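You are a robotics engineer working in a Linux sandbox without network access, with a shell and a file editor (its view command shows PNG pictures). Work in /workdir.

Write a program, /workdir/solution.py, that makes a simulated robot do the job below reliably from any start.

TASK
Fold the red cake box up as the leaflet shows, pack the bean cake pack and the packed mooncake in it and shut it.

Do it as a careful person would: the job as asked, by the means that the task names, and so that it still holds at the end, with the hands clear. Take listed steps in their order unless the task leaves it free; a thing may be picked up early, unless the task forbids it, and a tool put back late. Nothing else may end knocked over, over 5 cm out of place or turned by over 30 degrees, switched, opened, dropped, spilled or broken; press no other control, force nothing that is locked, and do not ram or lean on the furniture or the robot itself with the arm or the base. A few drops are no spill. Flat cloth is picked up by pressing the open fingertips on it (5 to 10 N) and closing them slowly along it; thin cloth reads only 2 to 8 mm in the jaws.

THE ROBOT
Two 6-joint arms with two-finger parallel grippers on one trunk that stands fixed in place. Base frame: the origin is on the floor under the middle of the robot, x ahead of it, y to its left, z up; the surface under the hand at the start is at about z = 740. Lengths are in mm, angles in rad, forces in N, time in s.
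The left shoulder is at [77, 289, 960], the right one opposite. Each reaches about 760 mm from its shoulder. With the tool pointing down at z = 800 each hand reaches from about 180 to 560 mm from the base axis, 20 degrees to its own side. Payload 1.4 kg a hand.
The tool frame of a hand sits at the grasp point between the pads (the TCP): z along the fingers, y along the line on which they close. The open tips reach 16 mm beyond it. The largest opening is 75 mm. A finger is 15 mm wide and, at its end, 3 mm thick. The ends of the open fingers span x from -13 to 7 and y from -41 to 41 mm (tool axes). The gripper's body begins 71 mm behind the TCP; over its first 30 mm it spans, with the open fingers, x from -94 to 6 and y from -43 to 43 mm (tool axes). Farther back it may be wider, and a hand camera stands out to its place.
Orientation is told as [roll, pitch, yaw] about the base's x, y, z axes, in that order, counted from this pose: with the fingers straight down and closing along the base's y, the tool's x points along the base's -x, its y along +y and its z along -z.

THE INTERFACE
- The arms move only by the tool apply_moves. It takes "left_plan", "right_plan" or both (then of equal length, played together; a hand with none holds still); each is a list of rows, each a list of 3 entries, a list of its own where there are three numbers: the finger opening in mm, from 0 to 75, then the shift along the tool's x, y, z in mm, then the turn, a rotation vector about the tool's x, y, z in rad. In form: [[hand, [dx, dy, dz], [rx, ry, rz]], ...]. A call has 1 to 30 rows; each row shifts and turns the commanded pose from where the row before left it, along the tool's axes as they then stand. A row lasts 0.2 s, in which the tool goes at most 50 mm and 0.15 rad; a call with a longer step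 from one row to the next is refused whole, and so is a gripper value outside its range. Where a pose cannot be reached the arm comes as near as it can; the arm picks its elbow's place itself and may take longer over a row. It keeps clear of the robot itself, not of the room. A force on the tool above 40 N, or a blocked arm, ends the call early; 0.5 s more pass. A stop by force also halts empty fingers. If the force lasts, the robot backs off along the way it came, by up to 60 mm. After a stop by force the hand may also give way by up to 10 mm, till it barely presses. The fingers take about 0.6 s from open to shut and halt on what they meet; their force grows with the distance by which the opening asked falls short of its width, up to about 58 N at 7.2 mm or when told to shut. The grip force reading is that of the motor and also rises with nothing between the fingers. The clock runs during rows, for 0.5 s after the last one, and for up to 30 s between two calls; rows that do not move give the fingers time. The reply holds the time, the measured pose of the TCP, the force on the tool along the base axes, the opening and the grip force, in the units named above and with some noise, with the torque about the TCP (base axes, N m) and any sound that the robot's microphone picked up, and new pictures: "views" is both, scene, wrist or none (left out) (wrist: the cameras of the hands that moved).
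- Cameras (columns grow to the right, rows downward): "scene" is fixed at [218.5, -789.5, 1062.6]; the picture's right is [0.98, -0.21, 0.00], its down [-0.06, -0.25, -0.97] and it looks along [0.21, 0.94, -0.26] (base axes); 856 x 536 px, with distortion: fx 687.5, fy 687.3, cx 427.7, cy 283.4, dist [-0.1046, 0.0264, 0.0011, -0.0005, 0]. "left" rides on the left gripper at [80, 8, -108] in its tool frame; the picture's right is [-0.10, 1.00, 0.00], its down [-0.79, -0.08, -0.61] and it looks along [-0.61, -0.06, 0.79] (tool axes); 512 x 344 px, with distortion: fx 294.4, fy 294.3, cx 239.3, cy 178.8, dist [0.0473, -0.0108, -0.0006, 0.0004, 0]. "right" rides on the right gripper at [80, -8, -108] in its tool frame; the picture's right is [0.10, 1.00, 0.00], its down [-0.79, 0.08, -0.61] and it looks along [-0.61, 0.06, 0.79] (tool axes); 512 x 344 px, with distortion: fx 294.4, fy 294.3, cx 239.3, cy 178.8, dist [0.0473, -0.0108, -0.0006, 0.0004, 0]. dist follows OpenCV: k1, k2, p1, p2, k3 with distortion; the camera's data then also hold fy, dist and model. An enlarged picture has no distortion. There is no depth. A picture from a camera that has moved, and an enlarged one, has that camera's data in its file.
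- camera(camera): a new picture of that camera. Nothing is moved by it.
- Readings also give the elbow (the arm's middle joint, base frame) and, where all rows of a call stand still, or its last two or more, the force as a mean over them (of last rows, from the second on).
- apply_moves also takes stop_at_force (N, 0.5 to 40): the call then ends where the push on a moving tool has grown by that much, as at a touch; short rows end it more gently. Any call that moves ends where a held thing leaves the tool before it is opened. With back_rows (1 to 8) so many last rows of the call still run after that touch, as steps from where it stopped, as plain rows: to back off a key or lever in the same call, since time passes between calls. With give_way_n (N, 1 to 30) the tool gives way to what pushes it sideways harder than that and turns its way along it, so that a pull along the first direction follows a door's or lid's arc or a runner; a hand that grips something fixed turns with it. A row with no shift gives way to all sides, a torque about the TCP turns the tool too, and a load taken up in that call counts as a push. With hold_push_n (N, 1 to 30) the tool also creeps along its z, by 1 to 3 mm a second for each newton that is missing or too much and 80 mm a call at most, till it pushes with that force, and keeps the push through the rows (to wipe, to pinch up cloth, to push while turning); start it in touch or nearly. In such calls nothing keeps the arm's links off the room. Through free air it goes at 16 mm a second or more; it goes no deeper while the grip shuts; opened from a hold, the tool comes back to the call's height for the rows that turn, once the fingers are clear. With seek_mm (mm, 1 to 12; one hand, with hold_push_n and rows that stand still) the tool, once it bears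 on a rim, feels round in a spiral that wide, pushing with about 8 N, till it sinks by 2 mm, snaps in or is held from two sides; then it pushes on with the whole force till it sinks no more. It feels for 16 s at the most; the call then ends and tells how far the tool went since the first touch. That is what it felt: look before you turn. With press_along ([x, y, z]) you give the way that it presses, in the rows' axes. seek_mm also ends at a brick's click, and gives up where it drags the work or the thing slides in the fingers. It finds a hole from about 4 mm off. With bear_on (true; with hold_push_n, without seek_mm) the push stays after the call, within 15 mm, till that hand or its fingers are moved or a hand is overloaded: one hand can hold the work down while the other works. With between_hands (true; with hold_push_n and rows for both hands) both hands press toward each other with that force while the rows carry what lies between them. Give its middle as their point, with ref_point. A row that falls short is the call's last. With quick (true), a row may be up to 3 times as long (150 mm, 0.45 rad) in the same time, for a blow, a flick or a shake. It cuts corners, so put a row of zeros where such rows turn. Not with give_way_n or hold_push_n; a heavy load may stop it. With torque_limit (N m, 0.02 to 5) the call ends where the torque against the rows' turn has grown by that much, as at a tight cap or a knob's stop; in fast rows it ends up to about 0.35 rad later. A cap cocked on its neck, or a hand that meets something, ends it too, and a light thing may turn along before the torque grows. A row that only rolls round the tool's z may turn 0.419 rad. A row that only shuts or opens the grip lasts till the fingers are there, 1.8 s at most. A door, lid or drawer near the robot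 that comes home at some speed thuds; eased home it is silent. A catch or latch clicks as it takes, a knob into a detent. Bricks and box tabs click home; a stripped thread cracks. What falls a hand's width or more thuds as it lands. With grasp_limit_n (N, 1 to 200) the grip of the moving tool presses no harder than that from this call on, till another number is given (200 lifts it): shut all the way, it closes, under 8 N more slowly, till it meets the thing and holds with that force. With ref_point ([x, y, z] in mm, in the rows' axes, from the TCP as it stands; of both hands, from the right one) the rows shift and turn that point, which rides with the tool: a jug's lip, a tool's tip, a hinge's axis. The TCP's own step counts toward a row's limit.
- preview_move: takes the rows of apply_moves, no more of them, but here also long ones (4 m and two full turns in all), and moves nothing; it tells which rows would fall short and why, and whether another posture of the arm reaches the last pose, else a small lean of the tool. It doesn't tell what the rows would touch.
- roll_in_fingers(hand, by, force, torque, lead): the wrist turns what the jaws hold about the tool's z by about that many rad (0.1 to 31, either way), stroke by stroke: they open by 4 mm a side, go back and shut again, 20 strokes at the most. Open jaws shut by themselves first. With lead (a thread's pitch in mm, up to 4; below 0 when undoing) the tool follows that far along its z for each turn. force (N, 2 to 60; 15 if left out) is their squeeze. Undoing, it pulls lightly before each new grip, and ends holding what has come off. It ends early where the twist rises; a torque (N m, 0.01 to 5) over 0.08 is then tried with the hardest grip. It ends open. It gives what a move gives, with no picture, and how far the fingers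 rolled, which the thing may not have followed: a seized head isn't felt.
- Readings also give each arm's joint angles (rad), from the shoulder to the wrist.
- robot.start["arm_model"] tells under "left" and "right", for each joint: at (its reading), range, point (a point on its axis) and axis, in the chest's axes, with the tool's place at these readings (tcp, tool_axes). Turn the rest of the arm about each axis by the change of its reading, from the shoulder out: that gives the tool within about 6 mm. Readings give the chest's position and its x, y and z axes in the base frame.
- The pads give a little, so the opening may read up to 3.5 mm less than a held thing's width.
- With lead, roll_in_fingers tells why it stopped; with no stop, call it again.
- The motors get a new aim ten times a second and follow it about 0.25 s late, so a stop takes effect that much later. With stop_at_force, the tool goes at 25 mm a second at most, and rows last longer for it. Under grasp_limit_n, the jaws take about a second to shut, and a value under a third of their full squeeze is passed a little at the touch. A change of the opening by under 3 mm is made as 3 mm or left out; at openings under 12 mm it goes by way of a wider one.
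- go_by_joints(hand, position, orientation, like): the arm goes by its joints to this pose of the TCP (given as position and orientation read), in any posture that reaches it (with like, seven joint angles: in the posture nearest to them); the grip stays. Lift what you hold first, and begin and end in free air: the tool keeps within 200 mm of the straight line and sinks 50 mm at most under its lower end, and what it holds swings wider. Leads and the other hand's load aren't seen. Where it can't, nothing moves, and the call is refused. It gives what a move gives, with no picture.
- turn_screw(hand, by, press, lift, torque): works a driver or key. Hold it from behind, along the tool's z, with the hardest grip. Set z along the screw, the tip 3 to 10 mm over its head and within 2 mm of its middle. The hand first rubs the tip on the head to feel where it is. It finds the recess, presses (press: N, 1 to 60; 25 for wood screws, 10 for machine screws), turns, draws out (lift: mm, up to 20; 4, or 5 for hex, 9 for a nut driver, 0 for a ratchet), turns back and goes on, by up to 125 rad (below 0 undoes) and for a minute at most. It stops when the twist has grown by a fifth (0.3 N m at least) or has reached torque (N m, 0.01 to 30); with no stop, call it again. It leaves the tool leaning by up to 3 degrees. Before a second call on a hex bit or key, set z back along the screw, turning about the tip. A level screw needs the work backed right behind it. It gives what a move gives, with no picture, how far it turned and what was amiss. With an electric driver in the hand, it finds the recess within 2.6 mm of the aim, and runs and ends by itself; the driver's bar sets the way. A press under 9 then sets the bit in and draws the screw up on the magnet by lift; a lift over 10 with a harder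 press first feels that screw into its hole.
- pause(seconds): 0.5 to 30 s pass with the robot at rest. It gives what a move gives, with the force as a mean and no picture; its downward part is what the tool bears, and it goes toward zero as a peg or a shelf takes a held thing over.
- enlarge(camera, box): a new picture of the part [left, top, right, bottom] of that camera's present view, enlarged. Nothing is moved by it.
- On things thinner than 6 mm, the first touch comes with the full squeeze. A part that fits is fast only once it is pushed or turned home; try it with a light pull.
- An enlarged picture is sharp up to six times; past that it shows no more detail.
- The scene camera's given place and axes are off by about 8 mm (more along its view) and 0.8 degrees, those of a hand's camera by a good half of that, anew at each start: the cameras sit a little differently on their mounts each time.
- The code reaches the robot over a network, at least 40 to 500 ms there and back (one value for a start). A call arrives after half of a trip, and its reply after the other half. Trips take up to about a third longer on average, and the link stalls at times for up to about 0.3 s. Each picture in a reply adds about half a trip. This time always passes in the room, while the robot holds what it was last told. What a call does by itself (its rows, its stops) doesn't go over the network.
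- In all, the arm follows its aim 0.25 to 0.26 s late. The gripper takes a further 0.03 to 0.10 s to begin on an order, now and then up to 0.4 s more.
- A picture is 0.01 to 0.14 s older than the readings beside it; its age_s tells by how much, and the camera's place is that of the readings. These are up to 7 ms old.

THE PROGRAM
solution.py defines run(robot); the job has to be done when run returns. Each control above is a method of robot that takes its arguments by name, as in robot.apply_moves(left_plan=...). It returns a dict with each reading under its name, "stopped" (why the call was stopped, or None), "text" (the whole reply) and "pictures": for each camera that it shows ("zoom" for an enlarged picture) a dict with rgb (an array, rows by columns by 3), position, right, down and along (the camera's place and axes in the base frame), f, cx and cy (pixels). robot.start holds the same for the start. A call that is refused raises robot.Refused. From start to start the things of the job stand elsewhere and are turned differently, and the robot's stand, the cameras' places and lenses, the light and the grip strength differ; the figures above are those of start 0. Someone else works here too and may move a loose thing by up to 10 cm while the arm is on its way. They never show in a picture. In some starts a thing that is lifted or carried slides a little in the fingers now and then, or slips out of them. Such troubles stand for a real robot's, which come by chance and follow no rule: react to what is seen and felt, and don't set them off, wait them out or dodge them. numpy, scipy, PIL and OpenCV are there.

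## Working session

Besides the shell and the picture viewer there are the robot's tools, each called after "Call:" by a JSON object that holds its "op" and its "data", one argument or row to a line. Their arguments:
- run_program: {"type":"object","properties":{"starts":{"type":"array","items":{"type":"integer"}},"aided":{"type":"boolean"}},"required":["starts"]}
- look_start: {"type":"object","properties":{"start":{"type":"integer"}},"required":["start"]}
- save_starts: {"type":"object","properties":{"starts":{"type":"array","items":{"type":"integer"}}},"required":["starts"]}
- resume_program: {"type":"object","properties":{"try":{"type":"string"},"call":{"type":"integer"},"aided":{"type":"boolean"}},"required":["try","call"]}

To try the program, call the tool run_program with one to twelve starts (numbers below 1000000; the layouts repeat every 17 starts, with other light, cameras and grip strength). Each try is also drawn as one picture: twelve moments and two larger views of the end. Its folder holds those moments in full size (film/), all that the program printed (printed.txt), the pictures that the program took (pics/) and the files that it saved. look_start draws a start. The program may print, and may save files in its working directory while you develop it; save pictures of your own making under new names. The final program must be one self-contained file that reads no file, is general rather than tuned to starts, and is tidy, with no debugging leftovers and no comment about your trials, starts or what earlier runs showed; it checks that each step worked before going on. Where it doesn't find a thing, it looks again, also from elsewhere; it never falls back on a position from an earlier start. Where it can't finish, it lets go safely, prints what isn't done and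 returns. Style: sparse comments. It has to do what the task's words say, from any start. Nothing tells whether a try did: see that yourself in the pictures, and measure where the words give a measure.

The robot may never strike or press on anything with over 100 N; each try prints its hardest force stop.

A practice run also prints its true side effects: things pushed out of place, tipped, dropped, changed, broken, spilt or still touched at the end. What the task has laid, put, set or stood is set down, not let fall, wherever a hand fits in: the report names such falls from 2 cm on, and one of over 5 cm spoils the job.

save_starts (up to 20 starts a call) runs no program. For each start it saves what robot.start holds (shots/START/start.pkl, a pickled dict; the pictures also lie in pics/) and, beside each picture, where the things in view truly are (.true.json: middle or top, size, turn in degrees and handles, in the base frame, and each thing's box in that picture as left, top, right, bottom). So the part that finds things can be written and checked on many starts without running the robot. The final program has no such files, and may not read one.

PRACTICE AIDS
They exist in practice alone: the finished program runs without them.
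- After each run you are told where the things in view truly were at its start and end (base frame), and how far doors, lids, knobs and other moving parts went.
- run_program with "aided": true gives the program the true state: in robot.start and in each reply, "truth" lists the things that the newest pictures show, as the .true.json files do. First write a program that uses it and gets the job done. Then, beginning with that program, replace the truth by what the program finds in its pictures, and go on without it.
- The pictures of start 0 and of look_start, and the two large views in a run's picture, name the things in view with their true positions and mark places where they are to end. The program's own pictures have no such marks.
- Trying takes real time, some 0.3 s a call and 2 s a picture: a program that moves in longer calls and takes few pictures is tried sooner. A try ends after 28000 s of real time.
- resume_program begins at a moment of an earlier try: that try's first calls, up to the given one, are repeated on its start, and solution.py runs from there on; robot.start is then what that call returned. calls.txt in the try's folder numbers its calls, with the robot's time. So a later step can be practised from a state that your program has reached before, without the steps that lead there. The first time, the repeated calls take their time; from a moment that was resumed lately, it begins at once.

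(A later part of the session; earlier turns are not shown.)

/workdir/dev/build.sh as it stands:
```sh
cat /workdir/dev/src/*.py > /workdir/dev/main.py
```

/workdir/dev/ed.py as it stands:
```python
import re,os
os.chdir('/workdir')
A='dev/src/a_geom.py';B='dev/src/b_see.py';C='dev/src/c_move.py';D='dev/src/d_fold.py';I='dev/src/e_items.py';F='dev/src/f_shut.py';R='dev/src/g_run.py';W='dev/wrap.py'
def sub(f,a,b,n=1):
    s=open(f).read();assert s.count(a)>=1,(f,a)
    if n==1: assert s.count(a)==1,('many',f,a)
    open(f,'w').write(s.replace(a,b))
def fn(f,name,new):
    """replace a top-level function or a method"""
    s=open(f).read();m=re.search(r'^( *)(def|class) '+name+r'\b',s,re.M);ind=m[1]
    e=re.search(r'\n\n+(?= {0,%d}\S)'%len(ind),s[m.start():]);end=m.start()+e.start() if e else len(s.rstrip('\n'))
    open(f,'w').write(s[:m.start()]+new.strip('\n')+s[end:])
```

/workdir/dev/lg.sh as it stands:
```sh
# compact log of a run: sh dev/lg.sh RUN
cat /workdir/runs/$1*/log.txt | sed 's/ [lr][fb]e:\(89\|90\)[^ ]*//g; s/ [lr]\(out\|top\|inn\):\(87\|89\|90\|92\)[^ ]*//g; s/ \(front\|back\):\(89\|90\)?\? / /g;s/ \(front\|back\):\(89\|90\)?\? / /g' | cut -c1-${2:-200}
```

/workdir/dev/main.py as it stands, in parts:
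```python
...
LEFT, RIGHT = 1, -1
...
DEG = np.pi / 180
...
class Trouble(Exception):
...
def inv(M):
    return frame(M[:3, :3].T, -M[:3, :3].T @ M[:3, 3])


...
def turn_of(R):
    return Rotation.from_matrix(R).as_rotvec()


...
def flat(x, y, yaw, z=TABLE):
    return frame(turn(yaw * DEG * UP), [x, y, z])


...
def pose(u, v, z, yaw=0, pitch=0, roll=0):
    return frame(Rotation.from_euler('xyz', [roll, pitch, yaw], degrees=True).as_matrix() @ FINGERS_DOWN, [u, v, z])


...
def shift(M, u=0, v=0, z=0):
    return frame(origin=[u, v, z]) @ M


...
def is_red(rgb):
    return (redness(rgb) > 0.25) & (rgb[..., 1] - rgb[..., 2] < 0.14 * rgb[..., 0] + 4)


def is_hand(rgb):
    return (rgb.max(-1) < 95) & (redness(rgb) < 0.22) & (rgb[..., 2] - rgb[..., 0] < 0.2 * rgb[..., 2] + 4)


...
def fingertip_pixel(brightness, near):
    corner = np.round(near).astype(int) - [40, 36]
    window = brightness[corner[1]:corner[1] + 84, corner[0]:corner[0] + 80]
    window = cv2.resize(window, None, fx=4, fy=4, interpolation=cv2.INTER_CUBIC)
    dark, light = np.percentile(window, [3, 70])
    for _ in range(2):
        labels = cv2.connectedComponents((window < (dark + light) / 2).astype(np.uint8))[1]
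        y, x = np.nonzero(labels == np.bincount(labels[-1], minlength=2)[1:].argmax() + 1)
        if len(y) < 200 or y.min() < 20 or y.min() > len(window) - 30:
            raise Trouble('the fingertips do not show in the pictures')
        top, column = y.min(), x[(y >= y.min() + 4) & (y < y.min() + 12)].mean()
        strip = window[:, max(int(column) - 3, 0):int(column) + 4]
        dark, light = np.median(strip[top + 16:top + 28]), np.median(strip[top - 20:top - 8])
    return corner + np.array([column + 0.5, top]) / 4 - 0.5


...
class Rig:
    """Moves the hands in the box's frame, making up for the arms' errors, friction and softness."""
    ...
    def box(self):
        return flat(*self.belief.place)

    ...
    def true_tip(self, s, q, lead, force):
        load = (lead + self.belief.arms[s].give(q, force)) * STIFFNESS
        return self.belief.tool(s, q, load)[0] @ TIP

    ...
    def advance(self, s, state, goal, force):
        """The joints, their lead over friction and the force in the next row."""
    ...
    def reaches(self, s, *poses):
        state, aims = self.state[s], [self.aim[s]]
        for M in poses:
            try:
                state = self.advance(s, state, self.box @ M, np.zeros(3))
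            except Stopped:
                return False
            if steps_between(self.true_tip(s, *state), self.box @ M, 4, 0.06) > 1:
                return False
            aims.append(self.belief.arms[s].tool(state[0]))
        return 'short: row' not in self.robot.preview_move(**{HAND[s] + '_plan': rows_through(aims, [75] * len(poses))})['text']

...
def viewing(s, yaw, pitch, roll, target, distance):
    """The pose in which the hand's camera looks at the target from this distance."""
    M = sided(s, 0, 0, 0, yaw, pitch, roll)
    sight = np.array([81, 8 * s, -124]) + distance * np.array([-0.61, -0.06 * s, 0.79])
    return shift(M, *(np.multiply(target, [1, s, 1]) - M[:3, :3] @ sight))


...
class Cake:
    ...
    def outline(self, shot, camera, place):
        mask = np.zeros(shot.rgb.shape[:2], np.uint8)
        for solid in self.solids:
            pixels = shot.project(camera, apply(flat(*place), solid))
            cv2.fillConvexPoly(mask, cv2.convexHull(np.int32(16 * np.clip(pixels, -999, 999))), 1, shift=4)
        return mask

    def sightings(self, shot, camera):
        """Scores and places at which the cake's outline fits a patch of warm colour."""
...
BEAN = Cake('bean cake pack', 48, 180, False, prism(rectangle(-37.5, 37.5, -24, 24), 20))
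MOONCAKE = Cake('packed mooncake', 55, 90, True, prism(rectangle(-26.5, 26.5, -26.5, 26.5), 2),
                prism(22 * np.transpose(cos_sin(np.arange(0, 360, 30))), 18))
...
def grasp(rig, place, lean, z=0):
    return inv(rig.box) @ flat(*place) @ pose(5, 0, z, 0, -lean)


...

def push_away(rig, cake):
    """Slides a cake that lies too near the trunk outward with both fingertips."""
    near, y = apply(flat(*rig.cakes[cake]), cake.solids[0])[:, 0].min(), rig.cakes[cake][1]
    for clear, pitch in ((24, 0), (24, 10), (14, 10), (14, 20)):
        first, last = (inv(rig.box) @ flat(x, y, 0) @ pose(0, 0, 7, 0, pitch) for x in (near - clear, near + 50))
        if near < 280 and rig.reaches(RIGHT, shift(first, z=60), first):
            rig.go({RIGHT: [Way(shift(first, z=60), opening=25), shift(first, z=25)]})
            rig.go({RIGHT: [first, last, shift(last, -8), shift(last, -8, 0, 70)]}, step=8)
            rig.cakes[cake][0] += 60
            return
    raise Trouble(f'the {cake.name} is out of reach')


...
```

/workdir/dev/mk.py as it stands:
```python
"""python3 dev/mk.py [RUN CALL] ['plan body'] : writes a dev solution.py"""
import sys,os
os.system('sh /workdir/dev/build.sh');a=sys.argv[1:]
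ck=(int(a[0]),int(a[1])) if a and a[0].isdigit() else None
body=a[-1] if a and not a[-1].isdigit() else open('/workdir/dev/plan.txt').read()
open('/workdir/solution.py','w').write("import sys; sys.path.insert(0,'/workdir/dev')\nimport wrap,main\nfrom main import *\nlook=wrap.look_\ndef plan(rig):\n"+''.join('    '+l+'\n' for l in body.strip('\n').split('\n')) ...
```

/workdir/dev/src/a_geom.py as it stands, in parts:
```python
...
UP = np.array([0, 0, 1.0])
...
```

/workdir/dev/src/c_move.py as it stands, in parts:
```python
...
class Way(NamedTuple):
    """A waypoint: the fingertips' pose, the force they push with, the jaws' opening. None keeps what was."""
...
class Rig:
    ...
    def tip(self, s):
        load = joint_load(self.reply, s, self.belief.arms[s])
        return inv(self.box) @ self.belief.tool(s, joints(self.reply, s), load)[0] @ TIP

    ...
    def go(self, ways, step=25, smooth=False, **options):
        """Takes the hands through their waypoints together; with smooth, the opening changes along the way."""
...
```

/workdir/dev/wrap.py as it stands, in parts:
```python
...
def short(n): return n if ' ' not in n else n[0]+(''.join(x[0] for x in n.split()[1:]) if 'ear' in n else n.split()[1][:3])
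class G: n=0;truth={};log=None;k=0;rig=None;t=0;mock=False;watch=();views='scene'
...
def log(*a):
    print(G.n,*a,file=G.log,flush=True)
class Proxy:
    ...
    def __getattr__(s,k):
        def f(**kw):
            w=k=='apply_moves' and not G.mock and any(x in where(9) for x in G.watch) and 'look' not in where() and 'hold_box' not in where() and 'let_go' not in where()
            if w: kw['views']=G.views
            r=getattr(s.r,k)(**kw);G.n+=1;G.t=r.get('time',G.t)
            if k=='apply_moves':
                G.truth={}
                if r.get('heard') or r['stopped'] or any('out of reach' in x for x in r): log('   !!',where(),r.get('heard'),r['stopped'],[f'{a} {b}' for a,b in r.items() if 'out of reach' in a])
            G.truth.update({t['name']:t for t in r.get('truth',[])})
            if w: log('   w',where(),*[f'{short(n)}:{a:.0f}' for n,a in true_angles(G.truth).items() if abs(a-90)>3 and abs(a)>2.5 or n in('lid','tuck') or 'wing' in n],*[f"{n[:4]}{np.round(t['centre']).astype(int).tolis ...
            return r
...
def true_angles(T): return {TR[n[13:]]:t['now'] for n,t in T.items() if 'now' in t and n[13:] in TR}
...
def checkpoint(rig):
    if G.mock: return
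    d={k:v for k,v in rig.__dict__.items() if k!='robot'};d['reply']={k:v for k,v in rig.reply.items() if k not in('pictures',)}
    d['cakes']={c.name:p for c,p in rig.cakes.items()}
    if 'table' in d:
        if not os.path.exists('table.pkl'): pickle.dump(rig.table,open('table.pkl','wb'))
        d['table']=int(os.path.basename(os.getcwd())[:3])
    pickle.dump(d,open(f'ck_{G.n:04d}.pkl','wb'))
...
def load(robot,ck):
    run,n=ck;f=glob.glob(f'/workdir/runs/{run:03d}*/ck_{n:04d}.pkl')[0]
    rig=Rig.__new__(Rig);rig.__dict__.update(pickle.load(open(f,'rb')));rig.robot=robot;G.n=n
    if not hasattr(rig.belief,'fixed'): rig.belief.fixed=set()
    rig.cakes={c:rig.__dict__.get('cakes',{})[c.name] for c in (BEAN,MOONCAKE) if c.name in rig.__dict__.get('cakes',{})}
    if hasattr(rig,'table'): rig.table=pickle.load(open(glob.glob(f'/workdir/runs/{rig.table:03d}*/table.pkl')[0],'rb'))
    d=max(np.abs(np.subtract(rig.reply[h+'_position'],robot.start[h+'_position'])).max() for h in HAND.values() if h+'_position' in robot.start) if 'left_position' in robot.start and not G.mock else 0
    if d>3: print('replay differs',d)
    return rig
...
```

```bash
cd /workdir; sh dev/lg.sh 090 190; sh dev/lg.sh 091 190
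```

```text
9 prepare>survey>find_blank lrlrlr  1059/1109 [312  95  -2] d[-9 -7 -0] 1s
9 prepare bean ['0.99'] [ 209. -181.   87.] box[ -93. -280.   89.] d[-9. -3.] 0 
9 prepare pack ['0.66', '0.91'] [ 484. -261.   55.] box[ 185. -350.   57.] d[-12.  -5.] -1 
11 set_aside>handy>locate bean ['1.00'] [ 208. -180.   86.] box[ -94. -279.   88.] d[-10.  -2.] -1 
9 prepare>survey>find_blank lrlrlr  821/856 [215 234   7] d[-7 -0  1] 0s
9 prepare bean ['0.96', '0.99'] [261. -37.  -4.] box[  14. -275.  -11.] d[-6.  6.] -1 
9 prepare pack ['0.90', '1.00', '0.94', '0.58', '0.93'] [350.  42.   9.] box[ 112. -206.    2.] d[-6.  5.] -1 
11 set_aside>handy>locate bean ['0.97'] [253. -35.  -4.] box[   6. -272.  -11.] d[-14.   8.] -1 
21 set_aside>take>astray bean ['0.88'] [249. -34.  -3.] box[   3. -270.  -10.] d[-18.   9.] 0 
23 set_aside>take>astray bean ['0.83'] [247. -34.  -4.] box[   1. -270.  -11.] d[-20.   9.] -1 
28    w prepare>set_aside>carry_cake lid:-0 lwin:0 tuck:-0 rwin:0 red [222, 234, 741]y-84t0 bean[478, -252, 774]y0t1 pack[356, 37, 751]y10t0
29    w prepare>set_aside>carry_cake lid:-0 lwin:0 tuck:-0 rwin:0 red [222, 234, 741]y-84t0 bean[477, -252, 753]y0t1 pack[356, 37, 751]y10t0
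30    w prepare>set_aside>carry_cake lid:-0 lwin:0 tuck:-0 rwin:0 red [222, 234, 741]y-84t0 bean[476, -252, 751]y0t1 pack[356, 37, 751]y10t0
31    w carry_cake>release>grip lid:-0 lwin:0 tuck:-0 rwin:0 red [222, 234, 741]y-84t0 bean[476, -252, 750]y0t0 pack[356, 37, 751]y10t0
32    w carry_cake>release>grip lid:-0 lwin:0 tuck:-0 rwin:0 red [222, 234, 741]y-84t0 bean[476, -252, 750]y0t0 pack[356, 37, 751]y10t0
33    w prepare>set_aside>carry_cake lid:-0 lwin:0 tuck:-0 rwin:0 red [222, 234, 741]y-84t0 bean[476, -252, 750]y0t0 pack[356, 37, 751]y10t0
35 set_aside>handy>locate bean ['0.94'] [ 464. -248.   -1.] box[ 192. -507.   -8.] d[-12.   4.] -1 
38 set_aside>handy>locate pack ['0.96'] [338.  44.  10.] box[ 101. -203.    3.] d[-18.   7.] 0 
42 set_aside>take>astray pack ['0.83'] [334.  44.  11.] box[  96. -202.    4.] d[-22.   7.] 1 
44 set_aside>take>astray pack ['0.77'] [332.  45.   9.] box[  94. -201.    2.] d[-24.   8.] -1 
49    w prepare>set_aside>carry_cake lid:-0 lwin:0 tuck:-0 rwin:0 red [222, 234, 741]y-84t0 bean[476, -252, 750]y0t0 pack[508, -368, 767]y0t1
50    w prepare>set_aside>carry_cake lid:-0 lwin:0 tuck:-0 rwin:0 red [222, 234, 741]y-84t0 bean[476, -252, 750]y0t0 pack[508, -369, 751]y0t0
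51    w prepare>set_aside>carry_cake lid:-0 lwin:0 tuck:-0 rwin:0 red [222, 234, 741]y-84t0 bean[476, -252, 750]y0t0 pack[509, -369, 751]y0t0
52    w carry_cake>release>grip lid:-0 lwin:0 tuck:-0 rwin:0 red [222, 234, 741]y-84t0 bean[476, -252, 750]y0t0 pack[509, -369, 751]y0t0
53    w carry_cake>release>grip lid:-0 lwin:0 tuck:-0 rwin:0 red [222, 234, 741]y-84t0 bean[476, -252, 750]y0t0 pack[509, -369, 751]y0t0
54    w prepare>set_aside>carry_cake lid:-0 lwin:0 tuck:-0 rwin:0 red [222, 234, 741]y-84t0 bean[476, -252, 750]y0t0 pack[509, -369, 751]y0t0
56 set_aside>handy>locate pack ['0.90'] [ 497. -367.   -1.] box[ 211. -630.   -8.] d[-12.   2.] -1 
60 prepare>look lr  416/430 [212 230   6] d[-10  -4   0] 0s
66 drag_blank>shove>look lr  408/419 [231 154   1] d[-10  -3   1] 0s
71 drag_blank>shove>look lr  409/419 [236 139   0] d[-10  -2   0] 0s
73 prepare>calibrate>glance l  143/174 [236 139  -0] d[-10  -2  -0] 0s
75 prepare>calibrate>glance l  180/198 [237 139  -0] d[-9 -2 -0] 0s
77 prepare>calibrate>glance l  176/198 [237 139  -0] d[-9 -2 -0] 0s
79 prepare>calibrate>glance l  96/103 [237 139  -0] d[-9 -2 -0] 0s
81 prepare>calibrate>glance l  189/197 [237 139   0] d[-9 -2  0] 0s
83 prepare>calibrate>glance l  137/144 [237 139  -0] d[-9 -2 -0] 0s
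85 prepare>calibrate>glance l  169/186 [237 139   0] d[-9 -2  0] 0s
87 prepare>calibrate>glance l  133/142 [237 139   0] d[-9 -2  0] 0s
89 prepare>calibrate>glance l  113/129 [237 139   0] d[-9 -2  0] 0s
92 prepare>calibrate>glance r  189/210 [237 139  -0] d[-9 -2 -0] 0s
94 prepare>calibrate>glance r  184/201 [237 139  -0] d[-9 -2 -0] 0s
96 prepare>calibrate>glance r  236/268 [237 139  -0] d[-9 -2 -0] 0s
98 prepare>calibrate>glance r  101/115 [237 139  -0] d[-9 -2 -0] 0s
100 prepare>calibrate>glance r  216/220 [237 139  -0] d[-9 -2 -0] 0s
102 prepare>calibrate>glance r  141/157 [237 140  -0] d[-9 -1 -0] 0s
104 prepare>calibrate>glance r  168/182 [236 139   0] d[-10  -2   0] 0s
106 prepare>calibrate>glance r  117/128 [236 139  -0] d[-10  -2  -0] 0s
108 prepare>calibrate>glance r  141/154 [236 139  -0] d[-10  -2  -0] 0scat: '/workdir/runs/091*/log.txt': No such file or directory
```

```bash
cd /workdir && cat > dev/lg.sh <<'E'
# compact log of a run: sh dev/lg.sh RUN[_startN] [width]
cat /workdir/runs/$1*/log.txt | grep -v 'calibrate>glance' | sed 's/ [lr][fb]e:\(89\|90\)[^ ]*//g; s/ [lr]\(out\|top\|inn\):\(87\|89\|90\|92\)[^ ]*//g; s/ \(front\|back\):\(89\|90\)?\? / /g;s/ \(front\|back\):\(89\|90\)?\? / /g; s/set_aside>//; s/handy>//; s/>look//; s/prepare>//; s/ 0s$//' | cut -c1-${2:-200}
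E
cat > /tmp/t.py <<'E'
import sys,pickle,glob; sys.path.insert(0,'/workdir/dev')
import wrap
from main import *
st=pickle.load(open('/workdir/shots/15/start.pkl','rb'))
class Rb:
    start=st
    def preview_move(s,**k): return {'text':''}
rig=Rig(Rb());d=pickle.load(open(glob.glob('/workdir/runs/090_start15/see_*')[0],'rb'));rig.belief.x=d['post']
print(np.round(d['post'][36:42]/DEG,1))
M=inv(rig.box) @ flat(330,-180,0) @ viewing(RIGHT, 0, 10, 0, (0, 0, 0), 320)
for k in range(3): rig.state[RIGHT]=rig.advance(RIGHT,rig.state[RIGHT],rig.box@M,np.zeros(3))
for M in [grasp(rig,(208,-180,86),l) for l in (25,12,0)]+[inv(rig.box) @ flat(x, -180, 0) @ pose(0, 0, 7, 0, p) for x,p in((160,0),(160,10),(170,10),(170,20),(170,30))]:
    s=rig.state[RIGHT];o=[]
    for P in (shift(M,z=60),M,M):
        try:
            s=rig.advance(RIGHT,s,rig.box@P,np.zeros(3));T=rig.true_tip(RIGHT,*s);G=rig.box@P
            o+=[round(np.linalg.norm((T-G)[:3,3]),1),round(np.linalg.norm(turn_of(T[:3,:3].T@G[:3,:3]))/DEG,1)]
        except Stopped: o+=['X']
    print(o,s[0].round(2))
print(rig.belief.arms[RIGHT].range.T)
E
python3 /tmp/t.py
```

```text
[-1.  -0.6  0.8  1.3  1.4 -1.9]
[np.float64(6.0), np.float64(1.5), np.float64(3.8), np.float64(0.3), np.float64(0.3), np.float64(0.0)] [ 0.5  0.1  2.9 -0.1  1.2 -0.9]
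[np.float64(5.9), np.float64(1.5), np.float64(3.6), np.float64(0.3), np.float64(0.5), np.float64(0.1)] [ 0.7  0.2  2.7  0.1  1.4 -0.8]
[np.float64(7.5), np.float64(1.3), np.float64(3.5), np.float64(0.3), np.float64(0.5), np.float64(0.0)] [ 0.8  0.3  2.6  0.3  1.5 -0.7]
[np.float64(5.3), np.float64(1.0), np.float64(3.3), np.float64(0.2), np.float64(0.4), np.float64(0.1)] [0.7 0.1 2.7 0.2 1.5 0.7]
[np.float64(5.2), np.float64(0.7), np.float64(3.1), np.float64(0.2), np.float64(0.4), np.float64(0.1)] [0.6 0.3 2.6 0.4 1.4 0.6]
[np.float64(4.8), np.float64(0.6), np.float64(3.1), np.float64(0.2), np.float64(0.4), np.float64(0.1)] [0.6 0.3 2.5 0.4 1.4 0.6]
[np.float64(6.0), np.float64(0.7), np.float64(2.3), np.float64(0.1), np.float64(0.4), np.float64(0.0)] [0.5 0.5 2.4 0.6 1.4 0.5]
[np.float64(7.2), np.float64(1.1), np.float64(2.1), np.float64(0.1), np.float64(0.2), np.float64(0.0)] [0.5 0.7 2.2 0.7 1.3 0.4]
[[-2.6 -1.5  0.  -1.5  0.  -2.1]
 [ 3.   2.1  3.1  1.5  3.1  2.1]]
```

```bash
cd /workdir && cat > /tmp/e.py <<'E'
import sys; sys.path.insert(0,'/workdir/dev')
from ed import *
sub(C,"""                state = self.advance(s, state, self.box @ M, np.zeros(3))
            except""","""                for _ in range(2):
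                    state = self.advance(s, state, self.box @ M, np.zeros(3))
            except""")
sub(W,"""run,n=ck;f=glob.glob(f'/workdir/runs/{run:03d}*/ck_{n:04d}.pkl')[0]""","""run,n=ck;f=glob.glob(f'/workdir/runs/{run}*/ck_{n:04d}.pkl')[0]""")
sub(W,"d['table']=int(os.path.basename(os.getcwd())[:3])","d['table']=os.path.basename(os.getcwd())")
sub(W,"glob.glob(f'/workdir/runs/{rig.table:03d}*/table.pkl')[0]","f'/workdir/runs/{rig.table}/table.pkl'")
sub('dev/mk.py',"ck=(int(a[0]),int(a[1])) if a and a[0].isdigit() else None","ck=(a[0],int(a[1])) if a and a[0][:3].isdigit() else None")
sub(W,"""*[f'{short(n)}:{a:.0f}' for n,a in true_angles(G.truth).items() if abs(a-90)>3 and abs(a)>2.5 or n in('lid','tuck') or 'wing' in n],*[f"{n[:4]}""","""*[f'{short(n)}:{a:.0f}' for n,a in true_angles(G.truth).items() if abs(a)>2.5 and (abs(a-90)>3 or n in('lid','tuck') or 'wing' in n)],*[f"{n[:4]}""")
E
python3 /tmp/e.py; python3 dev/mk.py 'wrap.G.watch=("push_away",)
prepare(rig);wrap.checkpoint(rig)
fold_up(rig)
wrap.G.watch=("carry_cake","make_room")
fill(rig)
wrap.G.watch=()
shut_box(rig)'
```

```text
(no output)
```

Call:
{"op": "run_program", "data": {
  "starts": [15],
  "aided": true
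}}

```text
start 15: the program ran to its end; ended at 20 s after 22 calls; force stops 0; side effects: none; picture: runs/091_start15/film.png
truly, at the start (base frame, mm): red cake box middle [321.0, 102.0, 741.0], turned -92.0 degrees; bean cake pack middle [218.0, -178.0, 750.0], turned -93.0 degrees; red cake box inside top [325.0, 102.0, 743.0], turned -92.0 degrees; packed mooncake middle [496.0, -256.0, 751.0], turned 56.0 degrees; red cake box front wall middle [226.0, 105.0, 741.0], turned to 0.0 degrees (shut 90.0, open 0.0); red cake box back wall middle [417.0, 99.0, 741.0], turned to -0.0 degrees (shut 90.0, open 0.0); red cake box right outer wall middle [317.0, -20.0, 741.0], turned to 0.0 degrees (shut 90.0, open 0.0); red cake box right back ear middle [412.0, -13.0, 741.0], turned to 0.0 degrees (shut 90.0, open 0.0); red cake box right front ear middle [223.0, -7.0, 741.0], turned to -0.0 degrees (shut 90.0, open 0.0); red cake box right wall top middle [316.0, -57.0, 741.0], turned to 0.0 degrees (shut 90.0, open 0.0); red cake box left outer wall middle [325.0, 225.0, 741.0], turned to 0.0 degrees (shut 90.0, open 0.0); red cake box left back ear middle [419.0, 212.0, 741.0], turned to 0.0 degrees (shut 90.0, open 0.0); red cake box left front ear middle [230.0, 218.0, 741.0], turned to -0.0 degrees (shut 90.0, open 0.0); red cake box right inner wall middle [315.0, -94.0, 741.0], turned to 0.0 degrees (shut 90.0, open 0.0); red cake box left wall top middle [326.0, 262.0, 741.0], turned to 0.0 degrees (shut 90.0, open 0.0); red cake box lid middle [510.0, 97.0, 741.0], turned to -0.0 degrees (shut 90.0, open 0.0)
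truly, at the end (base frame, mm): red cake box middle [321.0, 102.0, 741.0], turned -92.0 degrees; bean cake pack middle [218.0, -178.0, 750.0], turned -93.0 degrees; red cake box inside top [325.0, 102.0, 743.0], turned -92.0 degrees; packed mooncake middle [496.0, -256.0, 751.0], turned 56.0 degrees; red cake box right inner wall middle [315.0, -94.0, 741.0], turned to 0.0 degrees (shut 90.0, open 0.0); red cake box right wall top middle [316.0, -57.0, 741.0], turned to 0.0 degrees (shut 90.0, open 0.0); red cake box left inner wall middle [327.0, 299.0, 741.0], turned to 0.0 degrees (shut 90.0, open 0.0); red cake box left wall top middle [326.0, 262.0, 741.0], turned to 0.0 degrees (shut 90.0, open 0.0); red cake box right outer wall middle [317.0, -20.0, 741.0], turned to 0.0 degrees (shut 90.0, open 0.0); red cake box right front ear middle [223.0, -7.0, 741.0], turned to -0.0 degrees (shut 90.0, open 0.0); red cake box left outer wall middle [325.0, 225.0, 741.0], turned to 0.0 degrees (shut 90.0, open 0.0); red cake box left back ear middle [419.0, 212.0, 741.0], turned to 0.0 degrees (shut 90.0, open 0.0); red cake box left front ear middle [230.0, 218.0, 741.0], turned to -0.0 degrees (shut 90.0, open 0.0); red cake box right back ear middle [412.0, -13.0, 741.0], turned to 0.0 degrees (shut 90.0, open 0.0); red cake box left lid wing middle [514.0, 199.0, 741.0], turned to 0.0 degrees (shut 90.0, open 0.0); red cake box back wall middle [417.0, 99.0, 741.0], turned to -0.0 degrees (shut 90.0, open 0.0)
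truly, parts that move: red cake box front wall turns from 90 (shut) to 0 (open) degrees: 0 at the start, 0 to 0 on the way, 0 at the end; red cake box back wall turns from 90 (shut) to 0 (open) degrees: -0 at the start, -0 to -0 on the way, -0 at the end; red cake box right outer wall turns from 90 (shut) to 0 (open) degrees: 0 at the start, 0 to 0 on the way, 0 at the end; red cake box right back ear turns from 90 (shut) to 0 (open) degrees: 0 at the start, 0 to 0 on the way, 0 at the end; red cake box right front ear turns from 90 (shut) to 0 (open) degrees: -0 at the start, -0 to -0 on the way, -0 at the end; red cake box right wall top turns from 90 (shut) to 0 (open) degrees: 0 at the start, 0 to 0 on the way, 0 at the end; red cake box left outer wall turns from 90 (shut) to 0 (open) degrees: 0 at the start, 0 to 0 on the way, 0 at the end; red cake box left back ear turns from 90 (shut) to 0 (open) degrees: 0 at the start, 0 to 0 on the way, 0 at the end
TROUBLE the bean cake pack is out of reach ['prepare', 'set_aside', 'ensure', 'attempt', 'push_away']
calls 22 t 16.4 real 23
```

```bash
cd /workdir; sh dev/lg.sh 091 190
```

```text
9 survey>find_blank lrlrlr  1060/1110 [312  95  -2] d[-9 -7  0] 1s
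9 prepare bean ['0.99'] [ 210. -182.   86.] box[ -94. -280.   88.] d[-8. -4.] -1 
9 prepare pack ['0.60', '0.91'] [ 487. -260.  -33.] box[ 185. -350.  -31.] d[-9. -4.] 1 
11 locate bean ['1.00'] [ 210. -181.   87.] box[ -94. -279.   89.] d[-8. -3.] 0 
```

```bash
cd /workdir && cat > /tmp/e.py <<'E'
import sys; sys.path.insert(0,'/workdir/dev')
from ed import *
fn(I,'push_away','''
def draw_out(rig, cake):
    """Feels for the table, then draws a cake that lies too near the trunk outward under a light touch."""
    x, y, _ = rig.cakes[cake]
    if x > 300:
        raise Trouble(f'the {cake.name} is out of reach')
    M = inv(rig.box) @ flat(max(x + 5, 210), y, 0) @ pose(0, 0, 0, 0, 5)
    rig.go({RIGHT: [Way(shift(M, 65, 0, 60), opening=16), shift(M, 65, 0, 20)]})
    rig.go({RIGHT: Way(shift(M, 65), -3 * UP)}, step=6)
    M = shift(M, z=rig.tip(RIGHT)[2, 3] + 20)
    rig.go({RIGHT: [shift(M, 65, 0, 15), shift(M, z=15)]})
    rig.go({RIGHT: [M, Way(M, -2 * UP), Way(shift(M, 70), np.array([1, 0, -2])), shift(M, 70, 0, 50)]}, step=6)
    rig.cakes[cake][0] += 50
''')
sub(I,"push_away(rig, cake)\n","draw_out(rig, cake)\n")
E
python3 /tmp/e.py; python3 dev/mk.py 'wrap.G.watch=("draw_out",)
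prepare(rig);wrap.checkpoint(rig)
fold_up(rig)
wrap.G.watch=("carry_cake","make_room")
fill(rig)
wrap.G.watch=()
shut_box(rig)'
```

```text
(no output)
```

Call:
{"op": "run_program", "data": {
  "starts": [15],
  "aided": true
}}

```text
start 15: the program ran to its end; ended at 873 s after 413 calls; force stops 0; side effects: none; picture: runs/092_start15/film.png
truly, at the start (base frame, mm): red cake box middle [321.0, 102.0, 741.0], turned -92.0 degrees; bean cake pack middle [218.0, -178.0, 750.0], turned -93.0 degrees; red cake box inside top [325.0, 102.0, 743.0], turned -92.0 degrees; packed mooncake middle [496.0, -256.0, 751.0], turned 56.0 degrees; red cake box front wall middle [226.0, 105.0, 741.0], turned to 0.0 degrees (shut 90.0, open 0.0); red cake box back wall middle [417.0, 99.0, 741.0], turned to -0.0 degrees (shut 90.0, open 0.0); red cake box right outer wall middle [317.0, -20.0, 741.0], turned to 0.0 degrees (shut 90.0, open 0.0); red cake box right back ear middle [412.0, -13.0, 741.0], turned to 0.0 degrees (shut 90.0, open 0.0); red cake box right front ear middle [223.0, -7.0, 741.0], turned to -0.0 degrees (shut 90.0, open 0.0); red cake box right wall top middle [316.0, -57.0, 741.0], turned to 0.0 degrees (shut 90.0, open 0.0); red cake box left outer wall middle [325.0, 225.0, 741.0], turned to 0.0 degrees (shut 90.0, open 0.0); red cake box left back ear middle [419.0, 212.0, 741.0], turned to 0.0 degrees (shut 90.0, open 0.0); red cake box left front ear middle [230.0, 218.0, 741.0], turned to -0.0 degrees (shut 90.0, open 0.0); red cake box right inner wall middle [315.0, -94.0, 741.0], turned to 0.0 degrees (shut 90.0, open 0.0); red cake box left wall top middle [326.0, 262.0, 741.0], turned to 0.0 degrees (shut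 90.0, open 0.0); red cake box lid middle [510.0, 97.0, 741.0], turned to -0.0 degrees (shut 90.0, open 0.0)
truly, at the end (base frame, mm): red cake box middle [402.0, 77.0, 741.0], turned -88.0 degrees; bean cake pack middle [406.0, 111.0, 753.0], turned 177.0 degrees; red cake box inside top [406.0, 77.0, 743.0], turned -88.0 degrees; packed mooncake middle [496.0, -256.0, 751.0], turned 56.0 degrees; red cake box left lid wing middle [460.0, 181.0, 870.0], turned to 2.4 degrees (shut 90.0, open 0.0); red cake box left wall top middle [399.0, 162.0, 809.0], turned to 90.6 degrees (shut 90.0, open 0.0); red cake box left outer wall middle [399.0, 165.0, 776.0], turned to 89.6 degrees (shut 90.0, open 0.0); red cake box right lid wing middle [468.0, -23.0, 870.0], turned to 1.3 degrees (shut 90.0, open 0.0); red cake box tuck flap middle [466.0, 79.0, 960.0], turned to 1.2 degrees (shut 90.0, open 0.0); red cake box right wall top middle [404.0, -8.0, 809.0], turned to 93.6 degrees (shut 90.0, open 0.0); red cake box lid middle [465.0, 79.0, 869.0], turned to -0.5 degrees (shut 90.0, open 0.0); red cake box right outer wall middle [405.0, -12.0, 776.0], turned to 89.6 degrees (shut 90.0, open 0.0); red cake box right inner wall middle [404.0, -4.0, 776.0], turned to 85.8 degrees (shut 90.0, open 0.0); red cake box right back ear middle [439.0, -7.0, 774.0], turned to 89.5 degrees (shut 90.0, open 0.0); red cake box front wall middle [340.0, 75.0, 775.0], turned to 89.6 degrees (shut 90.0, open 0.0); red cake box back wall middle [463.0, 79.0, 776.0], turned to 89.4 degrees (shut 90.0, open 0.0)
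truly, parts that move: red cake box front wall turns from 90 (shut) to 0 (open) degrees: 0 at the start, 0 to 148.9 on the way, 89.6 at the end; red cake box back wall turns from 90 (shut) to 0 (open) degrees: -0 at the start, -0 to 151.6 on the way, 89.4 at the end; red cake box right outer wall turns from 90 (shut) to 0 (open) degrees: 0 at the start, 0 to 90.4 on the way, 89.6 at the end; red cake box right back ear turns from 90 (shut) to 0 (open) degrees: 0 at the start, -38.1 to 167 on the way, 89.5 at the end; red cake box right front ear turns from 90 (shut) to 0 (open) degrees: -0 at the start, -34.1 to 172 on the way, 89.5 at the end; red cake box right wall top turns from 90 (shut) to 0 (open) degrees: 0 at the start, 0 to 98.3 on the way, 93.6 at the end; red cake box left outer wall turns from 90 (shut) to 0 (open) degrees: 0 at the start, 0 to 90.4 on the way, 89.6 at the end; red cake box left back ear turns from 90 (shut) to 0 (open) degrees: 0 at the start, -38.1 to 157.9 on the way, 89.5 at the end
packing the packed mooncake: the packed mooncake is out of sight
packing the packed mooncake: the packed mooncake is out of sight
packing the packed mooncake: the packed mooncake is out of sight
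packing the packed mooncake: the packed mooncake is out of sight
packing the packed mooncake: the packed mooncake is out of sight
TROUBLE packing the packed mooncake ['fill', 'pack_cakes', 'pack', 'ensure']
calls 413 t 872.2 real 1629
```

```bash
cd /workdir; sh dev/lg.sh 092 190
```

```text
9 survey>find_blank lrlrlr  1072/1120 [313  97  -2] d[-8 -5  0] 1s
9 prepare bean ['0.99'] [ 213. -181.   88.] box[ -93. -280.   90.] d[-5. -3.] 1 
9 prepare pack ['0.57', '0.90'] [ 487. -257.  -33.] box[ 184. -349.  -31.] d[-9. -1.] 1 
11 locate bean ['1.00'] [ 212. -178.   87.] box[ -93. -277.   89.] d[-6.  0.] 0 
18    w draw_out red [321, 102, 741]y-92t0 bean[218, -178, 750]y-93t0 pack[496, -256, 751]y56t0
19    w draw_out red [321, 102, 741]y-92t0 bean[218, -178, 750]y-93t0 pack[496, -256, 751]y56t0
20    w draw_out red [321, 102, 741]y-92t0 bean[218, -178, 750]y-93t0 pack[496, -256, 751]y56t0
21    w draw_out red [321, 102, 741]y-92t0 bean[282, -176, 750]y-97t0 pack[496, -256, 751]y56t0
23 locate bean ['0.97'] [ 276. -176.   83.] box[ -29. -274.   85.] d[-6. -0.] 0 
27 take>astray bean ['0.98'] [ 280. -175.   83.] box[ -25. -272.   85.] d[-2.  1.] 0 
29 take>astray bean ['0.96'] [ 278. -176.   83.] box[ -27. -273.   85.] d[-4. -0.] 0 
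41 locate bean ['0.97'] [ 341. -243.    0.] box[  37. -339.    2.] d[-8. -2.] 0 
44 locate pack ['0.95'] [ 487. -261.  -34.] box[ 183. -352.  -32.] d[-9. -5.] 0 
48 prepare lr  548/561 [316  95  -2] d[-5 -7 -0]
90 bend_wing>lift_edge>glance l  47/60 [317  94  -2] d[-4 -8 -0]
98 fold_up>bend_wing lr  550/569 [319  95  -2] d[-2 -7 -0] lwin:18? 1s
100 fold_up>bend_back>glance l  67/83 [319  94  -2] d[-2 -8 -0] lwin:18
108 fold_up>bend_back lr  513/548 [328  91 -13] d[-1 -9 -1] back:22? lwin:25? 3s
114 drag_blank>shove lr  481/517 [367 101  -1] d[-2 -9 -0] back:20? lwin:25 2s
123 fold_up>bend_front lr  471/509 [360 134 -14] d[-0 -9 -1] front:17 back:14? lbe:0(3) lwin:25? 2s
128 drag_blank>shove lr  465/521 [372  98   3] d[-2 -8 -0] front:16 back:16? lbe:0(3) lwin:25 2s
143 fold_up>raise_front lr  481/571 [379  99  -2] d[ -1 -10  -1] tilt1 front:85 back:15? lid:-3? lfe:-16 lbe:0(3) lwin:25? rfe:-17 7s
160 fold_up>raise_back lr  405/448 [376  99  -2] d[-3 -9 -1] front:75? back:88? lfe:-17 lbe:-21? lwin:23 rfe:-16 rbe:-21 24s
166 carry_box>hold_box lr  363/423 [375  99  -2] d[-3 -9 -1] back:87 lid:3(0) lfe:-17 lbe:-21 lwin:23 rfe:-16 rbe:-21? 1s
170 fold_up>carry_box lr  347/419 [398 114  -1] d[-3 -7 -1] back:87 lid:3(0) lfe:-17 lbe:-21 lwin:23 rfe:-16 rbe:-21?
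176 fold_up>fold_ear lr  330/375 [398 114  -1] d[-3 -8 -1] back:75 lid:3(0) lfe:-17 lbe:-21 lwin:23 rfe:-16 3s
182 fold_up>fold_ear lr  342/381 [398 113  -1] d[-3 -9 -1] back:75 lid:3(0) lfe:-17 lbe:-21 lwin:23 rfe:92~3(89) 3s
185 bend_side>lift_edge>glance r  72/95 [398 113  -1] d[-3 -9 -1] back:75 lid:3? lfe:-17 lbe:-21 lwin:23? rfe:92~3(89)
192 fold_up>bend_side lr  344/372 [398 114  -1] d[-3 -8 -1] back:75 lid:3(0) lfe:-17 lbe:-21 lwin:23 rfe:92(89) rinn:23~4? 1s
198 fold_up>nudge_back lr  357/389 [398 114  -1] d[-3 -8 -1] back:91 lid:3 lfe:-17 lbe:-21 lwin:23 rfe:91 rinn:23~3? 1s
205    !! fold_up>roll_side None stopped in row 6 (right hand): the held thing left the tool; the commanded pose is now the measured one []
209    !! fold_up>roll_side click, click None []
218 fold_up>roll_side lr  349/400 [401 113  -0] d[ -2 -10  -0] back:88 lfe:-17 lbe:-21 lwin:23 1s
224 hold_box>let_go lr  591/683 [400 109  -0] d[ -2 -10  -0] back:88? lid:3? lfe:-17 lbe:-21? lwin:23
230 fold_up>hold_box lr  358/464 [401 110  -0] d[-4 -9 -0] back:88 lid:3 lfe:-17 lbe:-21? lwin:22 1s
236 fold_up>flatten_wing lr  343/452 [401 110  -1] d[-5 -8 -1] back:88 lfe:-17 lbe:-21? lwin:-9(-4) 2s
242 fold_up>fold_ear lr  349/452 [402 109  -1] d[-3 -9 -1] lfe:-17 lbe:85(81) lwin:-8? 3s
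248 fold_up>fold_ear lr  360/437 [403 104  -3] d[-5 -9 -0] front:91 lfe:82~2(78) lbe:85(81) 8s
251 bend_side>lift_edge>glance l  59/77 [404 104  -3] d[ -4 -10  -1] front:91 lfe:81~2(78) lbe:85(81) lwin:3?
258 fold_up>bend_side lr  365/431 [404 102  -3] d[ -4 -12  -1] front:91 lfe:81 lbe:85(81) lwin:3 linn:25~4? 1s
262 fold_up>carry_box lr  345/425 [399 118   2] d[ -5 -12  -1] tilt1 lfe:80 lbe:84(81) lwin:3 linn:25~4?
269    !! fold_up>roll_side None stopped in row 6 (left hand): the held thing left the tool; the commanded pose is now the measured one []
273    !! fold_up>roll_side click, click None []
282 fold_up>roll_side lr  343/452 [400 120   2] d[ -4 -10  -1] 1s
286 fold_up>carry_box lr  353/458 [395  66   1] d[ -4 -10  -1]
292 fold_up>let_go lr  626/765 [396  65   1] d[ -3 -11  -0]
294 locate bean ['0.97'] [ 339. -247.   -1.] box[ -62. -312.   -2.] d[-10.  -6.] -1 
298 pack>take>astray bean ['0.96'] [ 339. -248.   -2.] box[ -62. -312.   -3.] d[-10.  -7.] -2 
300 pack>take>astray bean ['0.95'] [ 339. -247.   -1.] box[ -62. -312.   -2.] d[-10.  -6.] -1 
305    w pack_cakes>pack>carry_cake rinn:86 rtop:94 red [399, 76, 741]y-89t0 bean[399, 80, 759]y-179t1 pack[496, -256, 751]y56t0
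306    w pack_cakes>pack>carry_cake rinn:86 rtop:94 red [400, 76, 741]y-89t0 bean[403, 85, 753]y-178t0 pack[496, -256, 751]y56t0
307    w pack_cakes>pack>carry_cake rinn:86 rtop:94 red [400, 76, 741]y-89t0 bean[403, 85, 753]y-178t0 pack[496, -256, 751]y56t0
308    w carry_cake>release>grip rinn:86 rtop:94 red [400, 76, 741]y-89t0 bean[403, 85, 753]y-178t0 pack[496, -256, 751]y56t0
309    w carry_cake>release>grip rinn:86 rtop:94 red [400, 76, 741]y-89t0 bean[403, 85, 753]y-178t0 pack[496, -256, 751]y56t0
310    w pack_cakes>pack>carry_cake rtop:94 rinn:86 red [400, 76, 741]y-89t0 bean[403, 85, 753]y-178t0 pack[496, -256, 751]y56t0
312 locate bean ['0.91'] [402.  78.   1.] box[ 6. 12.  0.] d[-1. -7.] -1 
313    w fill>pack_cakes>make_room rinn:86 rtop:94 red [400, 76, 741]y-89t0 bean[403, 85, 753]y-178t0 pack[496, -256, 751]y56t0
314    w fill>pack_cakes>make_room rinn:86 rtop:94 red [400, 77, 741]y-89t0 bean[405, 111, 753]y176t0 pack[496, -256, 751]y56t0
315    w fill>pack_cakes>make_room rtop:94 rinn:86 red [400, 77, 741]y-89t0 bean[405, 111, 753]y176t0 pack[496, -256, 751]y56t0
317 pack_cakes>make_room>locate bean ['0.91'] [404. 104.  -5.] box[ 9. 38. -6.] d[-1. -7.] -1 
318    w fill>pack_cakes>make_room rinn:86 rtop:94 red [400, 77, 741]y-89t0 bean[405, 111, 753]y176t0 pack[496, -256, 751]y56t0
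319    w fill>pack_cakes>make_room rinn:86 rtop:94 red [402, 77, 741]y-88t0 bean[406, 111, 753]y177t0 pack[496, -256, 751]y56t0
320    w fill>pack_cakes>make_room rtop:94 rinn:86 red [402, 77, 741]y-88t0 bean[406, 111, 753]y177t0 pack[496, -256, 751]y56t0
322 pack_cakes>make_room>locate bean ['0.89'] [407. 106.  -5.] box[12. 41. -6.] d[ 1. -5.] -2 
325 fill>pack_cakes lr  607/763 [397  65   1] d[ -5 -12  -1]
327 locate pack ['0.95'] [ 484. -266.  -35.] box[  82. -333.  -36.] d[-12. -10.] -1 
331 pack>take>astray pack ['0.60'] NO [496.0, -256.0, 751.0] 
342 pack_cakes>pack lr  629/771 [396  67   1] d[ -6 -10  -1]
344 locate pack ['0.95'] [ 485. -265.  -35.] box[  83. -334.  -36.] d[-11.  -9.] -1 
348 pack>take>astray pack ['0.58'] NO [496.0, -256.0, 751.0] 
359 pack_cakes>pack lr  602/749 [396  66   1] d[ -6 -11  -1]
361 locate pack ['0.96'] [ 485. -266.  -35.] box[  81. -334.  -36.] d[-11. -10.] -1 
365 pack>take>astray pack ['0.59'] NO [496.0, -256.0, 751.0] 
376 pack_cakes>pack lr  626/768 [396  66   1] d[ -6 -11  -1] lwin:3
378 locate pack ['0.94'] [ 485. -266.  -35.] box[  82. -334.  -36.] d[-11. -10.] -1 
382 pack>take>astray pack ['0.57'] NO [496.0, -256.0, 751.0] 
393 pack_cakes>pack lr  628/770 [397  65   1] d[ -5 -12  -1] lwin:3
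395 locate pack ['0.96'] [ 486. -265.  -35.] box[  82. -332.  -36.] d[-10.  -9.] -1 
399 pack>take>astray pack ['0.56'] NO [496.0, -256.0, 751.0] 
410 pack_cakes>pack lr  600/752 [397  65   1] d[ -5 -12  -1] lwin:3
412 locate pack ['0.95'] [ 486. -266.  -34.] box[  82. -332.  -35.] d[-10. -10.] 0 
```

```bash
cd /workdir && cat > dev/cakeview.py <<'E'
"""python3 dev/cakeview.py FILE.pkl ... -> /tmp/a.png"""
import sys,pickle; sys.path.insert(0,'/workdir/dev')
import os; os.system('sh /workdir/dev/build.sh')
from main import *
rows=[]
for f in sys.argv[1:]:
    d=pickle.load(open(f,'rb'));cake=BEAN if d['cake'][0]=='b' else MOONCAKE
    s,C=d['shots'][0];s.rgb=cv2.imdecode(s.rgb,1).astype(np.float32);im=s.rgb.astype(np.uint8).copy()
    r,g,b=np.moveaxis(s.rgb,2,0);warm=np.uint8((r-b>0.04*(r+b)+4)&(g-b>0.025*(r+g+12))&~is_red(s.rgb))
    m=np.dstack([warm*255,is_hand(s.rgb)*120,is_red(s.rgb)*200]).astype(np.uint8)
    for sc,p in cake.sightings(s,C):
        print(f[-30:],round(sc,2),p.round());c=cv2.findContours(cake.outline(s,C,p),0,1)[0]
        for x in(im,m): cv2.drawContours(x,c,-1,(0,255,0),1)
    rows.append(np.hstack([im,m]))
cv2.imwrite('/tmp/a.png',np.vstack(rows)[...,::-1])
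E
python3 dev/cakeview.py runs/092_start15/cake_0331_p.pkl runs/090_start8/cake_0044_p.pkl
```

```text
ns/092_start15/cake_0331_p.pkl 0.59 [ 485. -264.  -34.]
uns/090_start8/cake_0044_p.pkl 0.77 [332.  45.  10.]
```

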